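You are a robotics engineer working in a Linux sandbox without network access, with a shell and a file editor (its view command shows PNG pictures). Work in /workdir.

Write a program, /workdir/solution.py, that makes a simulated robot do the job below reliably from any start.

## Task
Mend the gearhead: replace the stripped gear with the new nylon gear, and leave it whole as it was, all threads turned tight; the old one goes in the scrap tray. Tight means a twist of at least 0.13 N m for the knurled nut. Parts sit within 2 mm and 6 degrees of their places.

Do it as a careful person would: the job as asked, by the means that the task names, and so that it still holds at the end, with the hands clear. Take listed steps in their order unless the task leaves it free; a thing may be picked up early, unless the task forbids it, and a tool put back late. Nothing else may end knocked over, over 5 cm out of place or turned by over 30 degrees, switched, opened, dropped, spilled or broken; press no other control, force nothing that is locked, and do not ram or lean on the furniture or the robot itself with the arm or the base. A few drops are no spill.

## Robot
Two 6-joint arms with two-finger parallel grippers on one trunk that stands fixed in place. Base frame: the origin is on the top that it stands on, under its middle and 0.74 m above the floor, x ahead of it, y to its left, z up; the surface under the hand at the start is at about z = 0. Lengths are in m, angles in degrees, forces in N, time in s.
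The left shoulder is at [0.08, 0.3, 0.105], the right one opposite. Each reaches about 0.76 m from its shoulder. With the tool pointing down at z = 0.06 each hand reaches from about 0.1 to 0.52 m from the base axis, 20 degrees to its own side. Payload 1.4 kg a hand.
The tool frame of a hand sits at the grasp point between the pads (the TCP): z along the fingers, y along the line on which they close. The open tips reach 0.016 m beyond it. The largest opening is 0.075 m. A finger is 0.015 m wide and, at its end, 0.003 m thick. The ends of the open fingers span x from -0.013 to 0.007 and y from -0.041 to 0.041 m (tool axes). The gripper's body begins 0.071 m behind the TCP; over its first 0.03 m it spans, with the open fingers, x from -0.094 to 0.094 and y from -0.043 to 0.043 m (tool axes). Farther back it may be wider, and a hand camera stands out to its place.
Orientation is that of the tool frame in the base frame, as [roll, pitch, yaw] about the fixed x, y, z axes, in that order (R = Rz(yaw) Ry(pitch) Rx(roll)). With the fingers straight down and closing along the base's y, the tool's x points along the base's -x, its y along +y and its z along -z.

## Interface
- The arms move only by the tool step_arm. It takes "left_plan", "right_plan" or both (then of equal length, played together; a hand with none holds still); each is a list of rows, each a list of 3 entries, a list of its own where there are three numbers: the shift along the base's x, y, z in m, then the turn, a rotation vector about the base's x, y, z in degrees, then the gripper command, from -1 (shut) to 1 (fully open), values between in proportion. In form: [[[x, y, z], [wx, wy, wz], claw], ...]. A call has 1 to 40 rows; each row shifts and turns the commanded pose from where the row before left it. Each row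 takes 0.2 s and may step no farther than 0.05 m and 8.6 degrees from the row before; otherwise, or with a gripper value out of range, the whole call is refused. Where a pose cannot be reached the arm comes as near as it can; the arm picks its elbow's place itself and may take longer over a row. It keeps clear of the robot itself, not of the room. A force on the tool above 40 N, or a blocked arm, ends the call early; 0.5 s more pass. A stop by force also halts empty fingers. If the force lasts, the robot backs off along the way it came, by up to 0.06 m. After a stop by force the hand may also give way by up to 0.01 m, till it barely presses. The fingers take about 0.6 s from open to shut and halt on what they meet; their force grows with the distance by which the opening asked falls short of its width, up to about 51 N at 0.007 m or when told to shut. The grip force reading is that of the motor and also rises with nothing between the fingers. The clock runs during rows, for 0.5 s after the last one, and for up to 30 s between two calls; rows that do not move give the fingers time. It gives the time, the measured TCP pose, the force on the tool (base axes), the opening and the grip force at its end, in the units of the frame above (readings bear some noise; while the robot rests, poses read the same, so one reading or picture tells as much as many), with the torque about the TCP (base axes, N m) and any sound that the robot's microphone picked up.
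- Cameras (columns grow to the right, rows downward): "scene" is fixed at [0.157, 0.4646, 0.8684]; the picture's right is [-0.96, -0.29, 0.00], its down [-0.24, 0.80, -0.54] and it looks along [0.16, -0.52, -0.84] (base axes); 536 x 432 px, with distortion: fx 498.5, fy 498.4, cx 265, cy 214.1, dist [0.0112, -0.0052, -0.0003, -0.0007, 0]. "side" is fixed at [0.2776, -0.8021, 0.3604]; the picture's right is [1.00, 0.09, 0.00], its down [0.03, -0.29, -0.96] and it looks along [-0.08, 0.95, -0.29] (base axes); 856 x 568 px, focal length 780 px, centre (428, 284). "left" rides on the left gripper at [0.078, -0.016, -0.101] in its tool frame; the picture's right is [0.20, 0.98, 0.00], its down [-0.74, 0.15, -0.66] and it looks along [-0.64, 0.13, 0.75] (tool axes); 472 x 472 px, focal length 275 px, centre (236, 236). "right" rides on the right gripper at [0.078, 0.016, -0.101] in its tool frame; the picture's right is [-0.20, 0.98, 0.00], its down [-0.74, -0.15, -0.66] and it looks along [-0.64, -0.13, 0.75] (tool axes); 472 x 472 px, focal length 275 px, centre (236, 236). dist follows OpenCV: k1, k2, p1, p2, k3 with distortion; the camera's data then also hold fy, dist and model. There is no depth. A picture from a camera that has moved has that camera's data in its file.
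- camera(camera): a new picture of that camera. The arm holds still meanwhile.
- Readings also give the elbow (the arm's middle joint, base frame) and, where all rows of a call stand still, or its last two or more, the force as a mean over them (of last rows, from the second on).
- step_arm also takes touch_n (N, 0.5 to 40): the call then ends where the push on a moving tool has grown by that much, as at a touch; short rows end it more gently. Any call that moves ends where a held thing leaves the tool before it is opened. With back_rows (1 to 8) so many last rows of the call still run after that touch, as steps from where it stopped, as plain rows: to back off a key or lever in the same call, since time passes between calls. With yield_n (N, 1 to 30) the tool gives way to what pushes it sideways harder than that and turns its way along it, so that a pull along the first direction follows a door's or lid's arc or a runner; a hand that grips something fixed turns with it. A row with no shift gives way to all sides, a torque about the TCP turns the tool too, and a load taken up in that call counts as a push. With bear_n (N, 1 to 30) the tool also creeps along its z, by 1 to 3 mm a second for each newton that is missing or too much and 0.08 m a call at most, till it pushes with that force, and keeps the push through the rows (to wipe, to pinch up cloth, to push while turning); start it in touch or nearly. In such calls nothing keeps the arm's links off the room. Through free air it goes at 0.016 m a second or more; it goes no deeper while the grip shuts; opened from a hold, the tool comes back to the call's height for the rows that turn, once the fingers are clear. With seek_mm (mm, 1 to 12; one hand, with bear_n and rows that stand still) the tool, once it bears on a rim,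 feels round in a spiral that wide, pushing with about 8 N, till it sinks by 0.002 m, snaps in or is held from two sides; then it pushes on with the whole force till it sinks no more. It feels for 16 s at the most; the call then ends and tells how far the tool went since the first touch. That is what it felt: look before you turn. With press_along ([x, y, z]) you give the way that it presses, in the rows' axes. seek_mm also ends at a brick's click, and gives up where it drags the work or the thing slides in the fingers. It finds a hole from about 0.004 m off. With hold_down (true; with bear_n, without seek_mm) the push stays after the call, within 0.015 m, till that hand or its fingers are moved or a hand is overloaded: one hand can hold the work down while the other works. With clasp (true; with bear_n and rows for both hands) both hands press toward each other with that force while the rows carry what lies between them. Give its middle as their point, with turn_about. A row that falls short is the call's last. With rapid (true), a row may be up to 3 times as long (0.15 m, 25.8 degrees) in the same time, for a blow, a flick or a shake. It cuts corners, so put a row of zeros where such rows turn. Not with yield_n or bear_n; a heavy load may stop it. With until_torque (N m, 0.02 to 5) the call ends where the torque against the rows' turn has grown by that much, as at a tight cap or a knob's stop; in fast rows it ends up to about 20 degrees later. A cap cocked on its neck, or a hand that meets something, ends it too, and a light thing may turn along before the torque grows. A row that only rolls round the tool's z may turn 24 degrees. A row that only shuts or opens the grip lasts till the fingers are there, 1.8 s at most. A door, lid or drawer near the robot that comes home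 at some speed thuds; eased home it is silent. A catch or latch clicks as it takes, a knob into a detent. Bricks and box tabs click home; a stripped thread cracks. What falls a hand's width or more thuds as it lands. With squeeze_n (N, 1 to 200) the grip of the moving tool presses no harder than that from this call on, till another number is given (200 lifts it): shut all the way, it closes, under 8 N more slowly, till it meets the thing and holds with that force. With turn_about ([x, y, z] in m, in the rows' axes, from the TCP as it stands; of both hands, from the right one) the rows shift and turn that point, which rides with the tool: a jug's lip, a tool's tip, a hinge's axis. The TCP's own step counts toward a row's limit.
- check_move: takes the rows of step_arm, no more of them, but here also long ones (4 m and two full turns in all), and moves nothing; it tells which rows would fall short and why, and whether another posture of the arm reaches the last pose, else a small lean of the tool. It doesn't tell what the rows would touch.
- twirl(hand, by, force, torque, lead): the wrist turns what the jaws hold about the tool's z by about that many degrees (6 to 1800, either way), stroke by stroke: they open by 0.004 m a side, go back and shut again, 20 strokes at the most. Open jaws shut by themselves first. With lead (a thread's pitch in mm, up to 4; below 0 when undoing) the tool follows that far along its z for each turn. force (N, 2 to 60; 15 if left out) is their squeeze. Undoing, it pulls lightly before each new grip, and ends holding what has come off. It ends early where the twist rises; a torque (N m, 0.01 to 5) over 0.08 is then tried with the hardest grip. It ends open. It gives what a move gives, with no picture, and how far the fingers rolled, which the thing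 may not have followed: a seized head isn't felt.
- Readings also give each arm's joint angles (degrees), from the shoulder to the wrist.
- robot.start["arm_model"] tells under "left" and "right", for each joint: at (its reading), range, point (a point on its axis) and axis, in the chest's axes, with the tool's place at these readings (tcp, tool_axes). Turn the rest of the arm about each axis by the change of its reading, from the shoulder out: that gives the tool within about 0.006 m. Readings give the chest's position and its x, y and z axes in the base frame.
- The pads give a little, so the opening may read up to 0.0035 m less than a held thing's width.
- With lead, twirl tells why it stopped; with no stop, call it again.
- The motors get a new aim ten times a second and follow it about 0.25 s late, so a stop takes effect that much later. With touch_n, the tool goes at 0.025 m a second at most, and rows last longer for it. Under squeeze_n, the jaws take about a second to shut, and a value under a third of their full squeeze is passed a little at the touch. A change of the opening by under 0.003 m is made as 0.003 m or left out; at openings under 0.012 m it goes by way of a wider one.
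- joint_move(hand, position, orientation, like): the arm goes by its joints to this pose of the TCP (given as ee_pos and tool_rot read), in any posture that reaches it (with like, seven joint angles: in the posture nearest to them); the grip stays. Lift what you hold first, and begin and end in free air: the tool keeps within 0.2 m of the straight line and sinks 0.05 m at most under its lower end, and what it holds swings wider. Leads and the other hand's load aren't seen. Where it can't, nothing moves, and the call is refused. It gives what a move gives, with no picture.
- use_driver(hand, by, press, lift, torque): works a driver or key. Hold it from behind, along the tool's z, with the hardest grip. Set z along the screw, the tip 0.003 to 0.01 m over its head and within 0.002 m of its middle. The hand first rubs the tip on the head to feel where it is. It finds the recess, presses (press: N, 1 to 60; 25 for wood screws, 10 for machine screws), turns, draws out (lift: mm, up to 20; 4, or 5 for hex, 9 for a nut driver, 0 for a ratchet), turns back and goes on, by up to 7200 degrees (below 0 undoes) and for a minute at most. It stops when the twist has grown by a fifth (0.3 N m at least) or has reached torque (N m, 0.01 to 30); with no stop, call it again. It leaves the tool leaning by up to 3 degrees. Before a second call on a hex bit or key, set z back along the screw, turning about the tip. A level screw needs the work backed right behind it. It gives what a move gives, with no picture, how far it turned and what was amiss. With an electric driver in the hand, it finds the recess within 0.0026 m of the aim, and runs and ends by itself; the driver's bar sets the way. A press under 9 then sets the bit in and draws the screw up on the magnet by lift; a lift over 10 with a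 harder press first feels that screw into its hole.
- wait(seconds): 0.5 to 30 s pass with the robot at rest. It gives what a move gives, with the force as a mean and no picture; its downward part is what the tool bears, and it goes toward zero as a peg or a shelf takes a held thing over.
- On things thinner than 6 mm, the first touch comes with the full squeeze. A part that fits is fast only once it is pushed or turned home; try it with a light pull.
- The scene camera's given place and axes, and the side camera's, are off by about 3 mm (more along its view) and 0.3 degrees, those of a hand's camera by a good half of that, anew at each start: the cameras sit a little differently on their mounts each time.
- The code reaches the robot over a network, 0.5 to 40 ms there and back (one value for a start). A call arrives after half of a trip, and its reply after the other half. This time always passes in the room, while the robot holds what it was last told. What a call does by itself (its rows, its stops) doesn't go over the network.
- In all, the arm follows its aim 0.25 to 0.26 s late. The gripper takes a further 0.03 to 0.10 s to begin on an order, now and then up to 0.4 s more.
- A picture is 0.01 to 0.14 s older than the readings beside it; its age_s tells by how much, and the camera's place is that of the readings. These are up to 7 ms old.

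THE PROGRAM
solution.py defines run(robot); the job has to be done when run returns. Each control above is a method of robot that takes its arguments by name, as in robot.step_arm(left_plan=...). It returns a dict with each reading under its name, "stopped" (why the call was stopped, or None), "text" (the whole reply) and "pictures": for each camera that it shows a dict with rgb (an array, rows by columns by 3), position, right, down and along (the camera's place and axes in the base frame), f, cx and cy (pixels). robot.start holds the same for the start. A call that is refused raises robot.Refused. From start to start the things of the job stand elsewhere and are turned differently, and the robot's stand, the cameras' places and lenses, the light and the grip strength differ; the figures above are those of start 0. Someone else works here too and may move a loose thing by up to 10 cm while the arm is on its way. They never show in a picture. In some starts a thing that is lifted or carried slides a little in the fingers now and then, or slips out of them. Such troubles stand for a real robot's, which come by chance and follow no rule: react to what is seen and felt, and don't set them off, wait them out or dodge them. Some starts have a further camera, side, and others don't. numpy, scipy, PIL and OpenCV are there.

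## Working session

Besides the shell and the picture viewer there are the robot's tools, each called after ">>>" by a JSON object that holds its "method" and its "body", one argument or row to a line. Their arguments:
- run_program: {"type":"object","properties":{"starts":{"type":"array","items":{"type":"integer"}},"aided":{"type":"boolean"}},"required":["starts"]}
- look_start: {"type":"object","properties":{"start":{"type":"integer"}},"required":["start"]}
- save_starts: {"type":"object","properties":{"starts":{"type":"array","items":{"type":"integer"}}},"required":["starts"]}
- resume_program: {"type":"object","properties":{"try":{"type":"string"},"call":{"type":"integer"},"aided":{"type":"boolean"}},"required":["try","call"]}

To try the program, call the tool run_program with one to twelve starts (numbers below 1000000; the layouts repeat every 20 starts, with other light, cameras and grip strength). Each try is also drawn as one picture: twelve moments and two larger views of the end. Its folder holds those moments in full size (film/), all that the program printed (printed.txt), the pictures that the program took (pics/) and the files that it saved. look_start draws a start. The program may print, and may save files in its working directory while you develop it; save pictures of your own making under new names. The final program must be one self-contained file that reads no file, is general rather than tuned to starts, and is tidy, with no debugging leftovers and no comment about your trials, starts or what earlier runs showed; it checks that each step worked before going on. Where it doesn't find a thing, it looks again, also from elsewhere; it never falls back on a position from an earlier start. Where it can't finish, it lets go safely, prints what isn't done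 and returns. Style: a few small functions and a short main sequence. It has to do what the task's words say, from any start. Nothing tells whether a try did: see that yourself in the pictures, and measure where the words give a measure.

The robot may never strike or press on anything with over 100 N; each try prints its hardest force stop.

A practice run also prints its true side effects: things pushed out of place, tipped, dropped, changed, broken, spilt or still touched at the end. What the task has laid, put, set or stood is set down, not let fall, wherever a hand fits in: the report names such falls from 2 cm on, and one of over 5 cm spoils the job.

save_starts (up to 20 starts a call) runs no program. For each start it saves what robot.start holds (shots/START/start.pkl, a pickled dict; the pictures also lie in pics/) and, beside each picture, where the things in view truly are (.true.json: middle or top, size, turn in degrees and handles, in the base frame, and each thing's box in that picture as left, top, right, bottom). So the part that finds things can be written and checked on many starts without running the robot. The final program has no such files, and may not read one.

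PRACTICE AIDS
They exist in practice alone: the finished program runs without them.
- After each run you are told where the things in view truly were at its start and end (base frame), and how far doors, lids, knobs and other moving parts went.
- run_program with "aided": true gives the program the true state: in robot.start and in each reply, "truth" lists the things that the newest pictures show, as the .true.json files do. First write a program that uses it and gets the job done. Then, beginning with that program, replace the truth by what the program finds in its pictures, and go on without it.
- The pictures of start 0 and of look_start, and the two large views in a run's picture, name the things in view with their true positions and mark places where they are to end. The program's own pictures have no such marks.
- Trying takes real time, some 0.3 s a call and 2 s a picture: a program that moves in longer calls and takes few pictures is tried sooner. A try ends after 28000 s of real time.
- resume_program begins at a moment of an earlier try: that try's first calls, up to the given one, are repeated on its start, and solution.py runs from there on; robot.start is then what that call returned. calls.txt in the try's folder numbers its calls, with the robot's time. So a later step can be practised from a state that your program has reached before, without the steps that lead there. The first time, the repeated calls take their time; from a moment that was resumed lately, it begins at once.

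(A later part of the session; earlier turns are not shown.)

View /tmp/a.png

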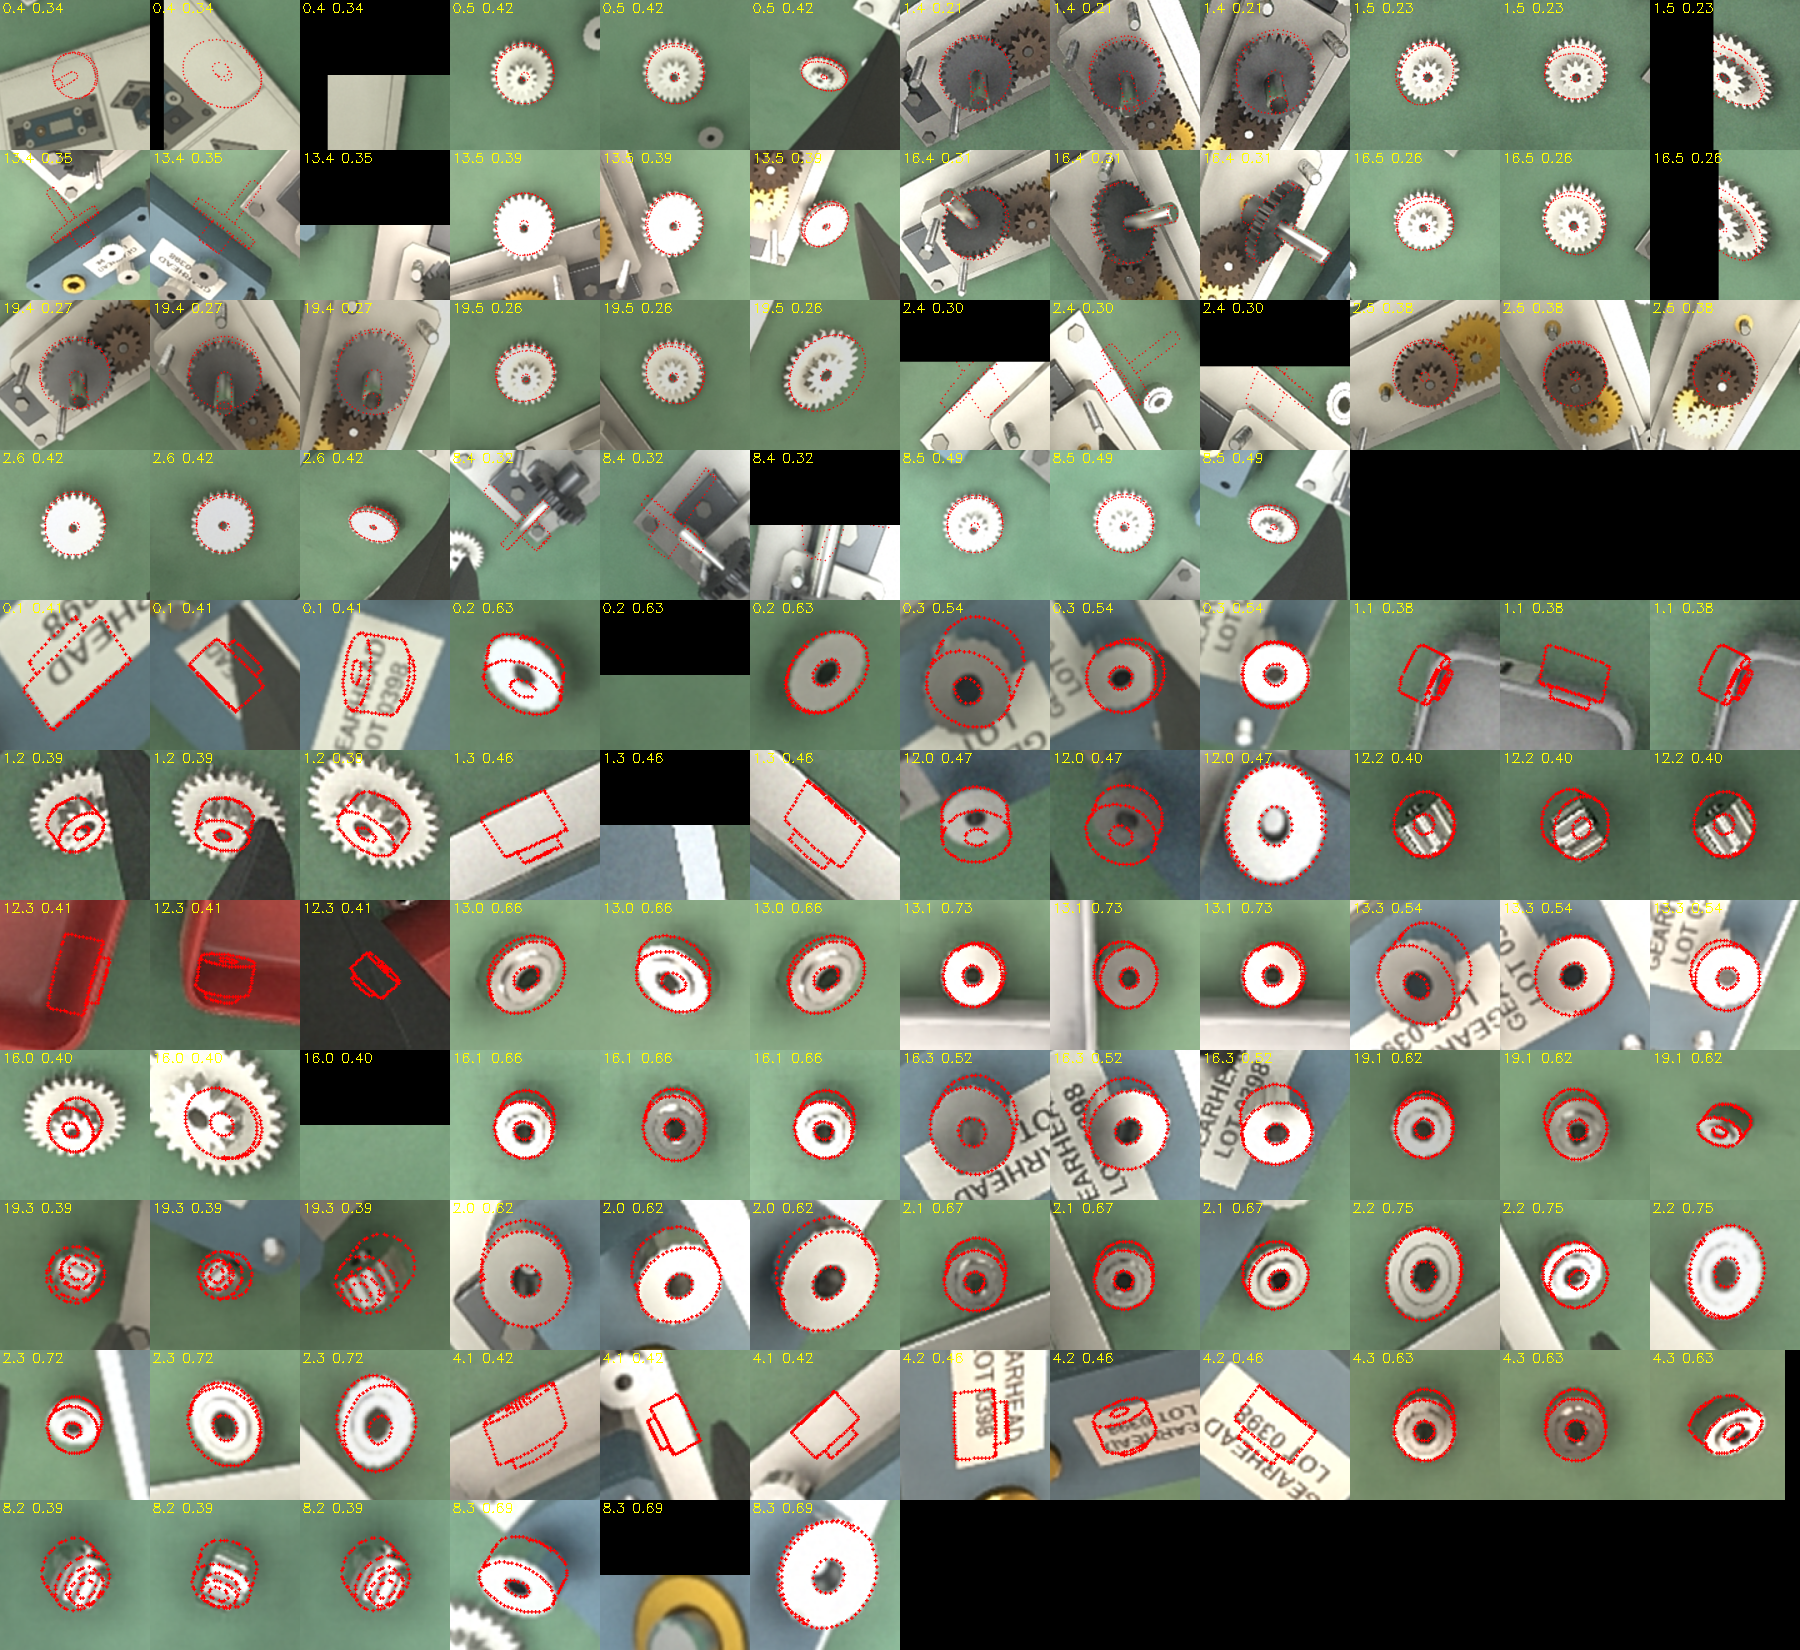

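```bash
cd /workdir; ls; ls dev; wc -l dev/c*; cat dev/final.sh dev/build.sh; cat dev/c0_head.txt dev/c1_geom.py dev/c2_arm.py
```

```text
dev
pics
runs
shots
solution.py
start0
summ.py
S1.pkl
__pycache__
build.sh
c0_head.txt
c1_geom.py
c2_arm.py
c3_model.py
c4_bench.py
c5_nut.py
c6_job.py
c7_main.py
cal1.py
cal2.py
cal3.py
cal4.py
cal5.py
cal6.py
cal7.py
d1.py
data_013_start20.pkl
data_013_start24.pkl
data_013_start26.pkl
data_013_start35.pkl
dd.py
devtools.py
e1.py
e2.py
e3.py
e4.py
e5.py
e6.py
e7.py
e8.py
ed.py
fake.py
final.sh
fing.pkl
fits.py
grp.pkl
inject.py
kin.py
lay.py
lib0.py
m1.py
m2.py
mkcp.py
off.py
old
p1.py
show.sh
slide.py
t1.py
t10.py
t11.py
t2.py
t3.py
t4.py
t5.py
t6.py
t7.py
t8.py
t9.py
tw.py
tw2.py
tw3.py
vis0.py
weak.py
zoom.py
    5 dev/c0_head.txt
  348 dev/c1_geom.py
  282 dev/c2_arm.py
  124 dev/c3_model.py
   62 dev/c4_bench.py
   88 dev/c5_nut.py
  504 dev/c6_job.py
   17 dev/c7_main.py
   61 dev/cal1.py
   60 dev/cal2.py
   16 dev/cal3.py
   20 dev/cal4.py
   82 dev/cal5.py
   28 dev/cal6.py
   22 dev/cal7.py
 1719 total
#!/bin/bash
# final.sh : concatenates the parts without the development hooks
cd /workdir/dev
cat c0_head.txt c[1-9]_*.py | grep -v '^ *note(' > ../solution.py
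python3 -m py_compile ../solution.py && rm -rf ../__pycache__
#!/bin/bash
# build.sh main.py : concatenates the parts with the development hooks
cd /workdir/dev
( echo "import sys; sys.path.insert(0,'/workdir/dev')"; echo "from devtools import *"; cat c[0-9]_*.py; cat "$1" ) > ../solution.py
python3 -m py_compile ../solution.py && rm -rf ../__pycache__
"""Mends the gearhead: takes it apart, scraps the stripped gear, fits the new one and closes it again.

The fixed cameras find the things. The hands' cameras measure each grasp and each seat against the
gearhead's own edges, which also tells how far the soft arms lie from their readings.
"""
import cv2
import numpy as np
from scipy.spatial.transform import Rotation

MM = 0.001
DEG = np.pi / 180


class Trouble(Exception):
    """A step that did not work out."""


class Mishap(Trouble):
    """A step that went wrong in such a way that it may be tried again."""


# ---------------------------------------------------------------- poses

def turn(vector):
    return cv2.Rodrigues(np.array(vector, float))[0]


def pose(place=(0, 0, 0), axes=None):
    T = np.eye(4)
    T[:3, 3] = place
    if axes is not None:
        T[:3, :3] = axes
    return T


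def level(place, yaw=0.0):
    return pose(place, turn([0, 0, yaw]))


def spun(yaw):
    return level((0, 0, 0), yaw)


def down(place, yaw):
    """Tool pose with the fingers straight down and the camera looking toward yaw."""
    return level(place, yaw) @ np.diag([-1.0, 1, -1, 1])


def heading(T):
    """The yaw of a level pose or of a tool that points down."""
    return np.arctan2(*T[1::-1, 0] * np.sign(T[2, 2]))


def nudge(T, step):
    """T shifted by step[:3] and turned about its own origin by step[3:]."""
    return pose(T[:3, 3] + step[:3], turn(step[3:6]) @ T[:3, :3])


def gap(to, start):
    """The step that nudges start onto to."""
    spin = Rotation.from_matrix(to[:3, :3] @ start[:3, :3].T).as_rotvec()
    return np.r_[to[:3, 3] - start[:3, 3], spin]


def raised(T, height):
    return pose([0, 0, height]) @ T


def at_height(T, z):
    return raised(T, z - T[2, 3])


def apply(T, points):
    return np.asarray(points) @ T[:3, :3].T + T[:3, 3]


def inverse(T):
    return np.linalg.inv(T)


def norm(vector):
    return float(np.linalg.norm(vector))


def wrap(angle, period=2 * np.pi):
    return (angle + period / 2) % period - period / 2


def variants(T, shifts, yaws):
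    """T shifted by each combination of shifts along x, y and z, and turned about its own z by each yaw."""
    steps = np.zeros((np.prod([len(shift) for shift in shifts]), 1, 4, 4))
    steps[:, 0, :3, 3] = np.stack(np.meshgrid(*shifts), -1).reshape(-1, 3)
    return (steps + [T @ spun(yaw) for yaw in yaws]).reshape(-1, 4, 4)


def first(pair):
    return pair[0]


def slopes(function, size, step=1e-5):
    """Derivatives at zero of a function of a vector, one column for each entry."""
    base = function(np.zeros(size))
    return np.stack([(function(e * step) - base) / step for e in np.eye(size)], -1)


def doubt(shift_mm, turn_deg):
    """Covariance of a nudge."""
    return np.diag(np.r_[np.ones(3) * shift_mm * MM, np.ones(3) * turn_deg * DEG] ** 2)


# ---------------------------------------------------------------- outlines
# An outline is an array of pairs: a point on an edge and one a little further along it.
# Closed outlines run anticlockwise.

def line(a, b, step=3 * MM):
    a, b = np.array(a, float), np.array(b, float)
    count = max(2, int(norm(b - a) / step))
    share = (np.arange(count)[:, None] + [0.5, 0.51]) / count
    return a + share[..., None] * (b - a)


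def path(corners, step=3 * MM):
    return np.concatenate([line(a, b, step) for a, b in zip(corners, corners[1:])])


def rectangle(x0, x1, y0, y1, z, step=3 * MM):
    return path([(x0, y0, z), (x1, y0, z), (x1, y1, z), (x0, y1, z), (x0, y0, z)], step)


def ring(centre, radius, z, count=16):
    angle = np.arange(count)[:, None] * 2 * np.pi / count + [0, 0.01]
    return np.stack([centre[0] + radius * np.cos(angle), centre[1] + radius * np.sin(angle),
                     np.full_like(angle, z)], -1)


def post(centre, radius, z0, z1, eye):
    """The two flanks of an upright cylinder, seen from eye."""
    aside = (eye[:2] - centre)[::-1] * [1, -1] * radius / norm(eye[:2] - centre)
    return np.concatenate([line([*foot, z0], [*foot, z1], 6 * MM) for foot in (centre - aside, centre + aside)])


def teeth(count, z):
    """The flanks and gaps of a gear with a tooth toward x."""
    root, tip = (0.75 * count + np.array([-1.7, 1.35])) * MM
    tooth = np.concatenate([line((root, s * 1.44 * MM, z), (tip, s * 0.6 * MM, z)) for s in (-1, 1)])
    gaps = apply(spun(np.pi / count), ring((0, 0), root, z, count))
    return np.concatenate([gaps] + [apply(spun(k * 2 * np.pi / count), tooth) for k in range(count)])


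def normals(pairs):
    along = pairs[..., 1, :2] - pairs[..., 0, :2]
    return along[..., ::-1] * [1, -1] / (np.linalg.norm(along, axis=-1, keepdims=True) + 1e-12)


def block(centre, half_x, half_y, z0, z1):
    x, y = centre[:2]
    return np.array([[x - half_x, y - half_y, z0], [x + half_x, y + half_y, z1]])


def corners(box):
    return np.stack(np.meshgrid(*box.T), -1).reshape(-1, 3)


class Shape:
    """A thing's edges, and the blocks that may hide them."""

    def __init__(self, edges, blocks=()):
        self.pairs = np.concatenate(edges)
        self.blocks = np.reshape(blocks, (-1, 2, 3))

    def shown(self, eye):
        points = self.pairs[:, 0]
        reach = (self.blocks[None] - points[:, None, None]) / (eye - points + 1e-9)[:, None, None]
        enter, leave = reach.min(2).max(2), reach.max(2).min(2)
        return ~((leave > np.maximum(enter, 0) + 0.003) & (enter < 1)).any(1)


# ---------------------------------------------------------------- pictures

def sample(image, pixels):
    pixels = np.asarray(pixels, np.float32)
    return cv2.remap(image, pixels[..., 0], pixels[..., 1], cv2.INTER_LINEAR,
                     borderMode=cv2.BORDER_REPLICATE)


class View:
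    """A picture with the pose of its camera."""

    def __init__(self, picture):
        self.rgb = picture["rgb"]
        self.image = cv2.GaussianBlur(self.rgb.astype(np.float32), (0, 0), 0.6)
        axes = np.transpose([picture["right"], picture["down"], picture["along"]])
        self.pose = pose(picture["position"], Rotation.from_matrix(axes).as_matrix())
        self.focal = np.array([picture["f"], picture.get("fy", picture["f"])])
        self.centre = np.array([picture["cx"], picture["cy"]]) - 0.5
        self.lens = picture.get("dist")
        self.blocked = np.ones(self.rgb.shape[:2], np.float32)
        self.blocked[3:-3, 3:-3] = 0

    def project(self, points, camera=None):
        camera = self.pose if camera is None else camera
        local = (points - camera[:3, 3]) @ camera[:3, :3]
        flat = local[..., :2] / np.maximum(local[..., 2:], 1e-3)
        if self.lens is not None:
            k1, k2, p1, p2, k3 = self.lens
            r2 = np.minimum((flat ** 2).sum(-1, keepdims=True), 1)
            skew = 2 * (flat @ [p2, p1])[..., None]
            flat = flat * (1 + r2 * (k1 + r2 * (k2 + r2 * k3)) + skew) + r2 * [p2, p1]
        return flat * self.focal + self.centre

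    def free(self, pixels):
        return sample(self.blocked, pixels[None])[0] < 0.5

    def without(self, hulls):
        """A copy in which the things inside these hulls are masked."""
        view = object.__new__(View)
        view.__dict__.update(self.__dict__, blocked=self.blocked.copy())
        for points in hulls:
            points = points[(points - self.pose[:3, 3]) @ self.pose[:3, 2] > 0.01]
            if len(points):
                outline = cv2.convexHull(np.int32(self.project(points).round()))
                cv2.fillPoly(view.blocked, [outline], 1)
                cv2.polylines(view.blocked, [outline], True, 1, 3)
        return view

    def mask(self, colour):
        """Pixels of a colour, told by their hue and brightness against the green mat's."""
        light = np.log(cv2.GaussianBlur(self.image, (0, 0), 0.6) + 6)
        tone = np.dstack([light[..., [0, 2]] - light[..., [1]], light[..., 0]])
        mat = tone[(tone[..., :2].sum(2) < -0.27) & (tone[..., :2].max(2) < 0)]
        red, blue, bright = np.moveaxis(tone - (np.median(mat, 0) if len(mat) else [-0.23, -0.23, 4.7]), 2, 0)
        other = (red + blue > 0.17) | (np.abs(red - blue) > 0.15)
        return np.float32({"blue": (blue - red > 0.07) & (blue > 0.14), "red": red > 0.6, "other": other,
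                           "pale": other & (bright > 0.2), "dark": other & (bright < 0.4)}[colour])

    def edges(self, pixels, across, span):
        """Offset to the best edge across each pixel, and its weight."""
        steps = np.arange(-span - 1, span + 1.01, 0.5)
        probes = pixels[:, None] + steps[:, None] * across[:, None]
        along = (across[:, ::-1] * [1, -1])[:, None]
        profile = sum(sample(self.image, probes + k * along) for k in (-1, 0, 1)) / 3
        slope = np.linalg.norm(profile[:, 2:] - profile[:, :-2], axis=2)
        before, here, after, steps = slope[:, :-2], slope[:, 1:-1], slope[:, 2:], steps[2:-2]
        score = np.sqrt(here) * (here >= np.maximum(before, after)) * np.exp(-0.5 * (steps / span) ** 2)
        best = np.arange(len(pixels)), score.argmax(1)
        bend = np.minimum(before[best] - 2 * here[best] + after[best], -1e-6)
        offset = steps[best[1]] + 0.25 * (before[best] - after[best]) / bend
        # What is too bright for the camera looks larger than it is.
        glare = [sample(self.image, (pixels + (offset + side)[:, None] * across)[None])[0].min(1) > 246 for side in (-2, 2)]
        offset += 0.5 * (1.0 * glare[1] - glare[0])
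        found = (score[best] > 0) & (here[best] > 5)
        return np.where(found, offset, 0), np.where(found, np.minimum(here[best] / 20, 1), 0)

    def agreement(self, outlines, blur):
        """How well each of some drawn outlines lies on edges of its own direction."""
        gx, gy = (cv2.Sobel(self.image, cv2.CV_32F, *order) / 8 for order in ((1, 0), (0, 1)))
        xx, xy, yy = (gx * gx).sum(2), (gx * gy).sum(2), (gy * gy).sum(2)
        field = np.dstack([xx - yy, 2 * xy]) * ((1 - self.blocked) / (xx + yy + 100))[..., None]
        found = sample(cv2.GaussianBlur(field, (0, 0), blur), outlines[:, :, 0])
        nx, ny = np.moveaxis(normals(outlines), 2, 0)
        return (found[..., 0] * (nx * nx - ny * ny) + found[..., 1] * 2 * nx * ny).sum(1)

    def best_shift(self, pairs, reach):
        """The shift in pixels that lays a drawn outline best on the picture."""
        shifts = np.mgrid[-reach:reach + 1:2, -reach:reach + 1:2].reshape(2, -1).T
        return shifts[self.agreement(pairs + shifts[:, None, None], 2).argmax()] if len(pairs) else np.zeros(2)

    def measure(self, shape, guesses, spread, keep=5, spans=(2, 1.5, 1.5)):
        """The fit of a shape from the best of many guesses at its pose."""
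        points = np.einsum("gij,pkj->gpki", guesses[:, :3, :3], shape.pairs, optimize=True)
        outlines = self.project(points + guesses[:, None, None, :3, 3])
        fits = []
        for T in guesses[np.argsort(-self.agreement(outlines, 0.6))[:keep]]:
            shown = shape.shown(apply(inverse(T), self.pose[:3, 3]))
            fit = Fit(self, lambda x: self.project(apply(nudge(T, x), shape.pairs)), lambda x: shown, spread, spans)
            fit.pose = nudge(T, fit.x)
            fits.append(fit)
        return max(fits, key=lambda fit: fit.count * fit.share)

    def register(self, shape, frame, spread):
        """The fit of the camera's own pose to a shape that stands at frame."""
        points, axes = apply(frame, shape.pairs), self.pose[:3, :3]

        def draw(x):
            return self.project(points, nudge(self.pose, x))

        def shown(x):
            return shape.shown(apply(inverse(frame), self.pose[:3, 3] + x[:3]))

        fits = [Fit(self, draw, shown, spread, spans) for spans in ((3, 2, 1.5, 1.5), (7, 5, 3, 2, 1.5, 1.5))]
        for roll in np.arange(-6, 7, 2) * DEG if spread[3, 3] > DEG ** 2 else ():
            guess = np.r_[0, 0, 0, axes[:, 2] * roll]
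            pairs = draw(guess)
            shift = self.best_shift(pairs[shown(guess) & self.free(pairs[:, 0])], 56) / self.focal
            guess[3:] += 0.85 * axes @ [shift[1], -shift[0], 0]
            fits.append(Fit(self, draw, shown, spread, (10, 8, 6, 4, 3, 2, 1.5, 1.5), guess))
        return max(fits, key=lambda fit: fit.count * fit.share)

    def search(self, kind, near, reach):
        """Where a thing of this kind fills a patch of its colour best: a score up to 1 and the pose."""
        steps = np.arange(-reach, reach, kind.margin * 0.7)
        places = np.stack(np.meshgrid(steps, steps, [0]), -1).reshape(-1, 3) + near
        own, ground = (np.dstack([self.mask(colour), 1 - self.blocked])
                       for colour in (kind.colour, "other" if kind.round else kind.colour))
        core = np.linalg.norm(kind.rim[:, 0, :2], axis=1).min() - kind.margin

        def cover(points, layers=own):
            """The shares of points that are in sight, and of those that have the colour."""
            parts = np.array_split(self.project(points), len(points) // 30000 + 1)
            colour, sight = np.moveaxis(np.concatenate([sample(layers, part) for part in parts]), 2, 0)
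            return sight.mean(1), (colour * sight).sum(1) / (sight.sum(1) + 0.01)

        places = places[cover(places[:, None] + ring((0, 0), core, kind.rim[0, 0, 2], 8)[:, 0])[1] > 0.5]
        best = 0, None
        for yaw in kind.yaws if len(places) else ():
            rim = apply(spun(yaw), kind.rim)
            edge, out = places[:, None] + rim[:, 0], np.pad(normals(rim), ((0, 0), (0, 1)))
            outside = edge + kind.margin * out
            outside[((self.pose[:3, 3] - edge) * out).sum(2) > 0, 2] = near[2]
< truncated 82 characters > cover(outside, ground)
            score = (filled - spilt) * np.minimum(np.minimum(seen, 1.3 * seen_round) / 0.6, 1)
            if score.max() > best[0]:
                best = score.max(), level(places[score > score.max() - 0.01][:9].mean(0), yaw)
        return best


class Fit:
    """Parameters that lay an outline on a picture's edges.

    draw(x) gives the outline in pixels, shown(x) the samples in sight, and
    spread is the covariance of x about zero before the picture is seen.
    """

    def __init__(self, view, draw, shown, spread, spans, guess=None):
        root = np.linalg.cholesky(spread)
        x = np.zeros(len(root)) if guess is None else np.array(guess, float)
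        for span in spans:
            pairs = draw(x)
            pixels, across = pairs[:, 0], normals(pairs)
            offset, weight = view.edges(pixels, across, span)
            seen = shown(x) & view.free(pixels)
            J = slopes(lambda d: (draw(x + d)[:, 0] * across).sum(1), len(x), 1e-6) @ root
            step = np.zeros(len(x))
            for scale in np.array([0.8, 0.55, 0.4, 0.3, 0.25, 0.25]) * span:
                trust = 0.5 * seen * weight / (1 + ((offset - J @ step) / scale) ** 2) ** 2
                H = J.T @ (J * trust[:, None]) + np.eye(len(x))
                step = np.linalg.solve(H, J.T @ (trust * offset) - np.linalg.solve(root, x))
            x = x + root @ step
        self.x, self.spread = x, root @ np.linalg.inv(H) @ root.T
        self.pixels, self.seen = pixels, seen
        self.hit = seen & (weight > 0) & (np.abs(offset - J @ step) < 0.7)
        self.count = int(self.hit.sum())
        self.share = self.count / max(seen.sum(), 1)


# ---------------------------------------------------------------- the arms

OPEN = 75 * MM
SLACK = 10 * MM
TIP = 16 * MM
TRAVEL = 0.125
FINGER = np.array([(6.31, 16.92, -34.01), (6.14, 7.54, -11.16), (6.09, 2.64, 16.28),
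                   (5.18, 0.12, 16.40), (-6.34, -0.07, 15.44), (-33.6, 0.97, -15.68)]) * MM
JOINTS = [0, 1, 3, 4, 5, 6]
PITCH, ROLL = 3, 5
PLAY = np.array([0.125, 0, 0, 0.09, 0.08, 0.06]) * DEG
DRIFT = np.array([0.08, 0.06, 0.06, 0.12, 0.12, 0.2]) * DEG
CREEP = np.repeat([0.02, 0.06], 3)
UP = np.eye(6)[2]
STILL = "still"


class Chain:
    """The arm's geometry as its motors read it."""

    def __init__(self, start, side):
        model, chest = start["arm_model"][side], np.array(start["chest position"])
        self.zero = np.array(model["at"])[JOINTS] * DEG
        self.limits = np.array(model["range"])[JOINTS] * DEG
        self.points = np.array(model["point"])[JOINTS] + chest
        self.axes = np.array(model["axis"])[JOINTS]
        self.tool = pose(model["tcp"] + chest, Rotation.from_matrix(np.transpose(model["tool_axes"])).as_matrix())

    def forward(self, angles):
        """The tool's pose and its derivatives by the joints."""
        T, axes, points = np.eye(4), [], []
        for axis, point, angle in zip(self.axes, self.points, angles - self.zero):
            axes.append(T[:3, :3] @ axis)
            points.append(apply(T, point))
            R = turn(axis * angle)
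            T = T @ pose(point - R @ point, R)
        T = T @ self.tool
        return T, np.vstack([np.cross(axes, T[:3, 3] - points).T, np.transpose(axes)])

    def solve(self, T):
        """Joint angles for a tool pose that points about down; None if it is too far off."""
        bearing = np.arctan2(*(T[:3, 3] - self.points[0])[1::-1])
        angles = np.array([0, 15, 105, 60, 90, 0]) * DEG
        angles[[0, ROLL]] = [bearing, wrap(heading(T) - bearing)] * np.sign(self.axes[[0, ROLL], 2])
        for _ in range(40):
            now, J = self.forward(angles)
            miss = gap(T, now)
            if np.abs(miss).max() < 2e-6:
                return angles
            step = np.linalg.solve(J.T @ J + 1e-6 * np.eye(6), J.T @ miss)
            angles = angles + step * min(1, 0.4 / np.abs(step).max())
        return None


class Arm:
    """One arm. It learns from its camera how far its true pose lies from its readings."""

    def __init__(self, robot, side):
        self.robot, self.side, self.reply = robot, side, robot.start
        self.chain = Chain(robot.start, side)
        self.foot = self.chain.points[0]
        self.base = ring(self.foot, 0.052, 0.16)[:, 0]
        self.aim, self.jaws, self.load, self.stops = self.reading(), OPEN, None, []
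        self.angles = self.motors()
        # Errors of the six joints, of the arm's foot (shift, turn) and of the tool's place.
        self.error = np.zeros(15)
        self.spread = np.diag(np.repeat([0.015, 0.035, 0.014, 0.01, 0.0005], 3) ** 2)
        self.looked_at, self.fixes = self.angles, 0
        self.mount = inverse(self.aim) @ View(robot.start["pictures"][side]).pose

    def read(self, name):
        return self.reply[f"{self.side}_{name}"]

    def reading(self):
        return pose(self.read("ee_pos"), Rotation.from_euler("xyz", self.read("tool_rot"), True).as_matrix())

    def motors(self):
        exact = self.chain.solve(self.reading())
        return np.array(self.read("joint angles"))[JOINTS] * DEG if exact is None else exact

    def within_play(self, angles):
        motors = self.motors()
        return np.clip(angles, motors - PLAY, motors + PLAY)

    def model(self, angles, error):
        T = self.chain.forward(angles + error[:6])[0] @ pose(error[12:])
        return nudge(pose(self.foot), error[6:12]) @ pose(-self.foot) @ T

    def pose(self):
        """Where the tool truly is."""
        return self.model(self.angles, self.error)

    def lag(self):
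        """The step from the tool to where it is told to be."""
        return gap(self.aim, self.chain.forward(self.angles)[0])

    def miss(self, T):
        """The step from the tool to a true pose."""
        return gap(self.aim_for(T), self.chain.forward(self.angles)[0])

    def bearing(self, place):
        return np.arctan2(place[1] - self.foot[1], place[0] - self.foot[0])

    def roll(self, T):
        return wrap(heading(T) - self.bearing(T[:3, 3]))

    def facing(self, place, roll=0.0):
        return down(place, self.bearing(place) + roll)

    def angles_for(self, T):
        """The joint readings that put the tool truly at T, and the outward lean that this takes."""
        foot = nudge(pose(self.foot), self.error[6:12]) @ pose(-self.foot)
        axis, lean = turn([0, 0, self.bearing(T[:3, 3])]) @ [0, -1, 0], 0.0
        low, high = (self.chain.limits + [DEG, -DEG]).T
        for _ in range(12):
            angles = self.chain.solve(inverse(foot) @ nudge(T, np.r_[0, 0, 0, axis * lean]) @ pose(-self.error[12:]))
            if angles is not None:
                angles = angles - self.error[:6]
                if angles[PITCH] < high[PITCH]:
                    return (angles, lean) if (low < angles).all() and (angles < high).all() else (None, np.inf)
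            lean += 8 * DEG if angles is None else 0.5 * (angles[PITCH] - high[PITCH]) + 0.2 * DEG
        return None, np.inf

    def lean(self, *poses):
        return max(self.angles_for(T)[1] for T in poses)

    def stops_near(self, T):
        """How often the hand was stopped at about this place and heading."""
        return sum(norm(gap(T, stop)[:2]) < 0.04 and abs(wrap(heading(T) - heading(stop))) < 40 * DEG for stop in self.stops)

    def aim_for(self, T):
        angles = self.angles_for(T)[0]
        if angles is None:
            raise Trouble(f"the {self.side} hand cannot reach {T[:3, 3].round(3)}")
        return self.chain.forward(angles)[0]

    def play(self, rows, **options):
        """Runs rows, each a step of the aim and an opening of the jaws."""
        plan = [[step[:3].tolist(), (step[3:] / DEG).tolist(), float(np.clip(2 * jaws / OPEN - 1, -1, 1))]
                for step, jaws in rows]
        self.reply = self.robot.step_arm(**{f"{self.side}_plan": plan}, **options)
        self.angles = self.within_play(self.angles)
        for step, self.jaws in rows:
            self.aim = nudge(self.aim, step)
        stopped = self.reply["stopped"] or any("out of reach" in key for key in self.reply)
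        if stopped:
            self.aim = self.reading()
        if self.load is not None and not self.holds(self.load.kind):
            raise Mishap(f"the {self.load.name} has slipped from the fingers")
        if stopped:
            self.stops.append(self.pose())
            raise Mishap(f"the {self.side} hand was stopped on its way")

    def holds(self, kind):
        return abs(self.read("opening") - kind.width) < 4 * MM

    def move(self, *items, lead=np.zeros(6), pace=0.045, spin=8.3 * DEG, **options):
        """Goes through items: true poses, which the aim passes by lead, openings of the jaws and STILL."""
        rows, last, jaws = [], self.aim, self.jaws
        for item in items:
            if isinstance(item, np.ndarray):
                aim = nudge(self.aim_for(item), lead)
                whole, last = gap(aim, last), aim
                count = int(max(norm(whole[:3]) / pace, norm(whole[3:]) / spin)) + 1
                rows += [(whole / count, jaws)] * count
            else:
                jaws = jaws if item is STILL else item
                rows.append((np.zeros(6), jaws))
        for start in range(0, len(rows), 40):
            self.play(rows[start:start + 40], **options)

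    def shift(self, step, rows=1):
        self.play([(np.asarray(step) / rows, self.jaws)] * rows)

    def settle(self, T, within=0.7 * MM, tries=4):
        """Creeps onto T against the friction of the joints. Tells whether it was there already."""
        for count in range(tries):
            miss = self.miss(T)
            if norm(miss[:3] * [1, 1, 0.4]) < within and norm(miss[3:]) < 0.8 * DEG:
                return count == 0
            self.shift(0.75 * np.clip(miss, -CREEP, CREEP))
        return False

    def sink(self, T, pace, push=0.011):
        """Creeps straight down to T. Where it meets something that bears the push, it eases off and tells so."""
        lead = self.lag()
        while self.miss(T)[2] < -0.5 * MM:
            if self.lag()[2] < lead[2] - push:
                self.shift(0.7 * (lead - self.lag()))
                return False
            self.shift(0.6 * np.clip(self.miss(T), -CREEP / 8, CREEP / 8) * [1, 1, 0, 1, 1, 1] - pace * UP)
        return True

    def pull(self):
        """Pulls lightly upward. Tells whether what is held came along; if not, eases off again."""
        height = self.pose()[2, 3]
        self.shift(0.014 * UP, 2)
        note("pull", (self.pose()[2, 3] - height) * 1000)
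        if self.pose()[2, 3] > height + 0.0025:
            return True
        self.shift(-0.014 * UP)
        return False

    def way(self, start, end, step=0.04, spin=7 * DEG):
        """Poses from start to end; the wrist rolls the way that its range allows."""
        rolls = [self.roll(start), self.roll(end)]
        tilts = [gap(T, down(T[:3, 3], heading(T))) for T in (start, end)]
        shift, swing = end[:3, 3] - start[:3, 3], wrap(self.bearing(end[:3, 3]) - self.bearing(start[:3, 3]))
        count = int(max(norm(shift) / step, abs(rolls[1] - rolls[0] + swing) / spin)) + 1
        return [nudge(self.facing(start[:3, 3] + s * shift, rolls[0] + s * (rolls[1] - rolls[0])),
                      tilts[0] + s * (tilts[1] - tilts[0])) for s in np.arange(1, count + 1) / count]

    def travel(self, T, jaws=STILL):
        """Rises, sets the jaws, and goes at a safe height to the pose above T."""
        here = self.pose()
        above = at_height(here, max(TRAVEL, here[2, 3]))
        if self.load is None:
            self.swing(*self.way(here, above), jaws, *self.way(above, at_height(T, TRAVEL), 0.05, 20 * DEG))
        else:
            self.move(*self.way(here, above), jaws, *self.way(above, at_height(T, TRAVEL)))

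    def swing(self, *items, **options):
        self.move(*items, pace=0.07, spin=25 * DEG, rapid=True, **options)

    def fingers(self, sign):
        return FINGER * [1, sign, 1] + [0, sign * self.read("opening") / 2, 0]

    def look(self):
        """A picture from the hand, with the gripper masked."""
        view = View(self.robot.camera(camera=self.side)["pictures"][self.side])
        for sign in (-1, 1):
            points = view.project(self.fingers(sign), self.mount)
            flanks = points[[-1, 0]] + 8 * (points[[-1, 0]] - points[[-2, 1]])
            outline = np.int32(np.vstack([points, flanks]))
            cv2.fillPoly(view.blocked, [outline], 1)
            cv2.polylines(view.blocked, [outline], True, 1, 5)
        view.blocked[int(view.project(np.array([0, 0, -0.055]), self.mount)[1]):] = 1
        view.pose = self.pose() @ self.mount
        return view

    def find_mount(self):
        """Measures the camera's place on the hand from the open fingers."""
        view = View(self.robot.camera(camera=self.side)["pictures"][self.side])
        outline = np.concatenate([path(self.fingers(sign), 1.5 * MM) for sign in (-1, 1)])
        shift = view.best_shift(view.project(outline, self.mount), 12)
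        guess = np.r_[-self.mount[:3, :2] @ (shift / view.focal) * 0.13, 0, 0, 0]
        fit = Fit(view, lambda x: view.project(outline, nudge(self.mount, x)), lambda x: True,
                  doubt(3, 0.12), (6, 4, 3, 2, 1.5, 1.5), guess)
        note("mount", view, fit)
        if fit.share > 0.7:
            self.mount = nudge(self.mount, fit.x)
        return fit.share > 0.7

    def locate(self, view, frame, shape):
        """Corrects the arm's errors from a picture of a known shape that stands at frame."""
        def camera(error):
            return self.model(self.angles, error) @ self.mount

        travel = np.minimum(np.abs(self.angles - self.looked_at) / (10 * DEG), 1)
        drift = np.diag(np.r_[((0.3 + travel) * DRIFT) ** 2 + 0.6 * PLAY ** 2, np.zeros(9)])
        H = slopes(lambda d: gap(camera(self.error + d), view.pose), 15)
        spreads = [self.spread + drift, self.spread + 25 * drift]
        fits = [view.register(shape, frame, H @ spread @ H.T) for spread in spreads]
        jolted = int(fits[1].count > 1.15 * fits[0].count)
        spread, fit = spreads[jolted], fits[jolted]
        note("locate", view, fit, "JOLTED" * jolted, fits[1 - jolted].count)
        if fit.share < 0.55 or fit.count < 40:
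            return False
        prior = H @ spread @ H.T
        gain = spread @ H.T @ np.linalg.inv(prior)
        error = self.error + gain @ fit.x
        for _ in range(3):
            error += gain @ gap(nudge(view.pose, fit.x), camera(error))
        # Most of a joint's correction is where it lies within its play.
        angles = self.within_play(self.angles + 0.7 * (error - self.error)[:6])
        error[:6] -= angles - self.angles
        self.error, self.spread = error, spread - gain @ (prior - fit.spread) @ gain.T
        self.angles = self.looked_at = angles
        self.fixes += 1
        return True
```

```bash
cd /workdir; cat dev/c3_model.py
```

```text
# ---------------------------------------------------------------- the things
# The gearhead's frame lies on the bench under the middle of its cover, the output shaft toward -y.
# A part's frame lies in the middle of its underside.

AXIS = np.zeros(2)
STUDS = [np.array([x * 19.5, y * 59]) * MM for y in (-1, 1) for x in (-1, 1)]
SHAFT, MIDDLE, INPUT = np.array([[0, -29.8], [0, 0.6], [0, 29.6]]) * MM
BASE_TOP, COVER_TOP = 24 * MM, 53 * MM
FIXTURE = [block(AXIS, 0.0445, 0.1047, 0, 0.009), block(AXIS, 0.0175, 0.092, 0, 0.022),
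           block(AXIS, 0.029, 0.068, 0, 0.066), block(SHAFT, 0.005, 0.005, 0, 0.077)]
PINION = 12
TRAY_FLOOR = 4 * MM
ANY_WAY = np.arange(0, 360, 15) * DEG


class Kind:
    """What a thing looks like and how it is held.

    rim is the border of its patch of colour, and turns are the yaws in which its edges look different.
    The fingers shut to width with the tool at hold from the thing's frame, heading toward one of grips.
    It is free of its pins when it has risen by entry.
    """

    def __init__(self, edges, rim, colour, turns=(0,), width=0.0, hold=(0, 0, 0), grips=ANY_WAY, entry=0.0, teeth=0):
        self.shape, self.rim, self.colour, self.turns = Shape(edges), rim, colour, turns
        self.width, self.hold, self.grips, self.entry, self.teeth = width, hold, grips, entry, teeth
        reach = np.linalg.norm(rim[:, 0, :2], axis=1)
        self.round = np.ptp(reach) < MM
        self.margin = min(0.25 * reach.min(), 6 * MM)
        self.likely = 0.35 if colour == "red" else 0.68
        self.yaws = [0] if self.round else np.arange(0, 180, 5) * DEG
        self.hull = np.vstack([self.shape.pairs[:, 0], rim[:, 0], rim[:, 0] * [1, 1, 0]])

    def held(self, grip):
        """The thing's pose in the tool's frame."""
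        return inverse(spun(grip) @ down(self.hold, 0))


class Part:
    """A thing of the job: fitted at its seat, loose at its pose, or held at hold in a hand."""

    def __init__(self, name, kind, seat=None, fitted=True):
        self.name, self.kind, self.seat, self.fitted = name, kind, seat, fitted
        self.pose, self.hold, self.gripped = seat if fitted else None, None, None

    def has_slid(self):
        slide = gap(self.hold, self.gripped)
        return norm(slide[:3]) > 1.5 * MM or norm(slide[3:5]) > 3 * DEG

    def hull(self):
        return apply(self.pose, self.kind.hull)


def cover_edges(z):
    edges = [rectangle(-0.0121, 0.0121, -0.0081, 0.0422, z + 0.0002)]
    for s in (-1, 1):
        edges += [line((s * 0.029, -0.046, z), (s * 0.029, 0.046, z)),
                  line((-0.009, s * 0.068, z), (0.009, s * 0.068, z))]
    return edges


def nut_edges(centre, z):
    return [ring(centre, 0.0092, z + 0.013, 27), ring(centre, 0.003, z + 0.013, 10)]


def cluster(colour, height):
    """A gear wheel with a pinion on top."""
    return Kind([teeth(26, 0.0057), teeth(PINION, height), ring(AXIS, 0.003, height, 10)],
                ring(AXIS, 0.0195, 0.006, 20), colour, np.arange(-90, 90, 2) * DEG, 0.0195, (0, 0, 0.023),
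                np.arange(15, 360, 30) * DEG, 0.016, 26)


NUT = Kind(nut_edges(AXIS, 0), ring(AXIS, 0.0092, 0.013), "other", width=0.0175, hold=(0, 0, 0.0215), entry=0.006)
COVER = Kind(cover_edges(0.029) + [ring(stud, 0.0035, 0.029, 10) for stud in STUDS],
             rectangle(-0.029, 0.029, -0.068, 0.068, 0.029, 0.012), "blue",
             np.add.outer([0, 180], np.arange(-4, 5, 2)).ravel() * DEG, 0.057, (-0.018, 0, 0.028),
             np.array([90, -90]) * DEG, 0.035)
NEW_GEAR, OLD_GEAR, BRASS_GEAR = cluster("pale", 0.0148), cluster("dark", 0.0148), cluster("other", 0.0128)
OUTPUT_GEAR = Kind([apply(spun(np.pi / 28), teeth(28, 0.0207)), ring(AXIS, 0.0038, 0.052, 10)],
                   ring(AXIS, 0.021, 0.021, 20), "other", np.arange(-6, 7, 2) * DEG, 0.0075, (0, 0, 0.042),
                   entry=0.0115, teeth=28)
TRAY = Kind([rectangle(-0.065, 0.065, -0.05, 0.05, 0.035)], rectangle(-0.065, 0.065, -0.05, 0.05, 0.035, 0.012), "red")


def gearhead_shape(eye, nuts, covered, geared):
    """The gearhead's edges with these nuts on, with or without its cover and its output gear."""
    edges = [rectangle(-0.0445, 0.0445, -0.1047, 0.1047, 0.0053)]
    blocks = [block(AXIS, 0.0282, 0.067, 0, (COVER_TOP if covered else BASE_TOP) - 0.0005),
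              block(AXIS, 0.016, 0.091, 0, 0.017)]
    for s in (-1, 1):
        edges.append(path([(-0.0174, s * 0.07, 0.0177), (-0.0174, s * 0.0916, 0.0177),
                           (0.0174, s * 0.0916, 0.0177), (0.0174, s * 0.07, 0.0177)]))
    if covered:
        edges += cover_edges(COVER_TOP)
    else:
        edges += [post(stud, 0.003, 0.027, 0.056, eye) for stud in STUDS]
        edges += [line((s * 0.0287, -0.058, BASE_TOP), (s * 0.0287, 0.058, BASE_TOP), 4 * MM) for s in (-1, 1)]
        edges += [line((-0.02, s * 0.0675, BASE_TOP), (0.02, s * 0.0675, BASE_TOP)) for s in (-1, 1)]
        edges += [ring(MIDDLE, 0.0023, 0.0473, 10), ring(INPUT, 0.0023, 0.0404, 10)]
        blocks += [block(INPUT, 0.019, 0.019, 0, 0.03), block(MIDDLE, 0.019, 0.019, 0, 0.037)]
    if geared:
        edges.append(ring(SHAFT, 0.0038, 0.0765, 10))
        blocks += [block(SHAFT, 0.004, 0.004, 0, 0.076), block(SHAFT, 0.02, 0.02, 0, 0.045)]
    else:
        edges.append(ring(SHAFT, 0.005, 0.0244))
    for stud in nuts:
        edges += nut_edges(stud, COVER_TOP)
        blocks.append(block(stud, 0.009, 0.009, 0, 0.065))
    return Shape(edges, blocks)


def find_gearhead(view, tilt=0.01):
    """How well the gearhead shows in a picture whose camera may be off by tilt degrees, and its frame."""
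    score, cover = view.search(COVER, np.array([0.3, 0, BASE_TOP]), 0.3)
    if score < 0.3:
        return 0, None
    guesses = np.array([at_height(cover, 0) @ level((x * MM, y * MM, 0), flip)
                        for flip in (0, np.pi) for x in (-3, 3) for y in range(-30, 31, 6)])
    fit = view.measure(gearhead_shape(None, STUDS, True, True), guesses, doubt([10, 10, 2 * tilt], [tilt, tilt, 5]),
                       len(guesses), (4, 3, 2, 1.5, 1.5))
    note("gearhead", view, fit, score)
    return fit.share * (fit.count > 80), level(fit.pose[:3, 3] * [1, 1, 0], heading(fit.pose))
```

```bash
cd /workdir; cat dev/c4_bench.py
```

```text
# ---------------------------------------------------------------- the bench

CELL = 4 * MM


def hand_points(T, jaws, bearing):
    """Points on the outside of the fingers, the gripper's body, its camera and the wrist."""
    fingers = [(x, side * (jaws / 2 + thick), TIP - rise) for rise in np.arange(0, 0.075, 0.008) for side in (-1, 1)
               for x, thick in ((0.007, 0.003 + 0.3 * rise), (-rise / 2, 0.003 + 0.2 * rise),
                                (-0.007 - max(rise, 1.6 * rise - 0.025), 0.003))]
    body = [(x, y, -0.071) for x in np.arange(-0.1, 0.11, 0.02) for y in (-0.045, 0, 0.045)]
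    wrist = apply(level(apply(T, [-0.044, 0, -0.14]), bearing), [(0.11, y, 0) for y in (-0.035, 0, 0.035)])
    return np.vstack([apply(T, fingers + body), wrist])


class Bench:
    """A map of where the mat is bare."""

    def __init__(self):
        self.corner = np.array([-0.1, -0.6])
        self.places = np.stack(np.meshgrid(np.arange(200), np.arange(300), [0]), -1)[:, :, 0] * CELL
        self.places[..., :2] += self.corner
        self.bare = np.zeros(self.places.shape[:2], bool)

    def cells(self, points):
        index = ((points[..., :2] - self.corner) / CELL).round().astype(np.int32)
        return np.clip(index, 0, np.array(self.bare.shape[::-1]) - 1)

    def patch(self, points):
        return cv2.fillPoly(np.zeros(self.bare.shape, np.uint8), [cv2.convexHull(self.cells(points))], 1) > 0

    def see(self, view):
        """Takes in a picture, and gives the cells where it shows something other than mat."""
        other, blocked = np.moveaxis(sample(np.dstack([view.mask("other"), view.blocked]), view.project(self.places)), 2, 0)
        shown = (blocked < 0.1) & (np.linalg.norm(self.places - view.pose[:3, 3], axis=2) < 2.2 * view.pose[2, 3])
        self.bare |= shown & (other < 0.5)
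        return shown & (other >= 0.5)

    def heights(self, hulls, skip=None):
        """How high things stand; what is not known may rise steeply from its edge."""
        known = np.zeros(self.bare.shape, np.float32)
        for hull in hulls:
            known = np.maximum(known, self.patch(hull) * np.float32(hull[:, 2].max()))
        near = known > 0 if skip is None else (known > 0) | self.patch(skip)
        unknown = ~self.bare & (cv2.dilate(np.uint8(near), np.ones((5, 5))) == 0)
        depth = cv2.distanceTransform(np.uint8(unknown), cv2.DIST_L2, 3) * CELL
        return np.maximum(known, np.minimum(3 * depth, 0.01 + 2 * depth))

    def room(self, heights, arm, T, jaws):
        """How far the hand at T stays above what stands round it."""
        points = hand_points(T, jaws, arm.bearing(T[:3, 3]))
        below = cv2.dilate(heights, np.ones((3, 3)))[tuple(self.cells(points).T[::-1])]
        return np.where(below > 0, points[:, 2] - below, 1).min()

    def spots(self, heights, kind, yaw, near, margin):
        """Poses in which a thing has bare mat all round it, the nearest first."""
        rim = self.cells(apply(level(np.r_[self.corner + 25 * CELL, 0], yaw), kind.rim[:, 0]))
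        taken = cv2.dilate(np.uint8(heights > 0), cv2.fillPoly(np.zeros((51, 51), np.uint8), [rim], 1))
        places = self.places[::2, ::2][cv2.distanceTransform(1 - taken, cv2.DIST_L2, 3)[::2, ::2] * CELL > margin]
        return [level(place, yaw) for place in places[np.argsort(np.linalg.norm(places - near, axis=1))]]
```

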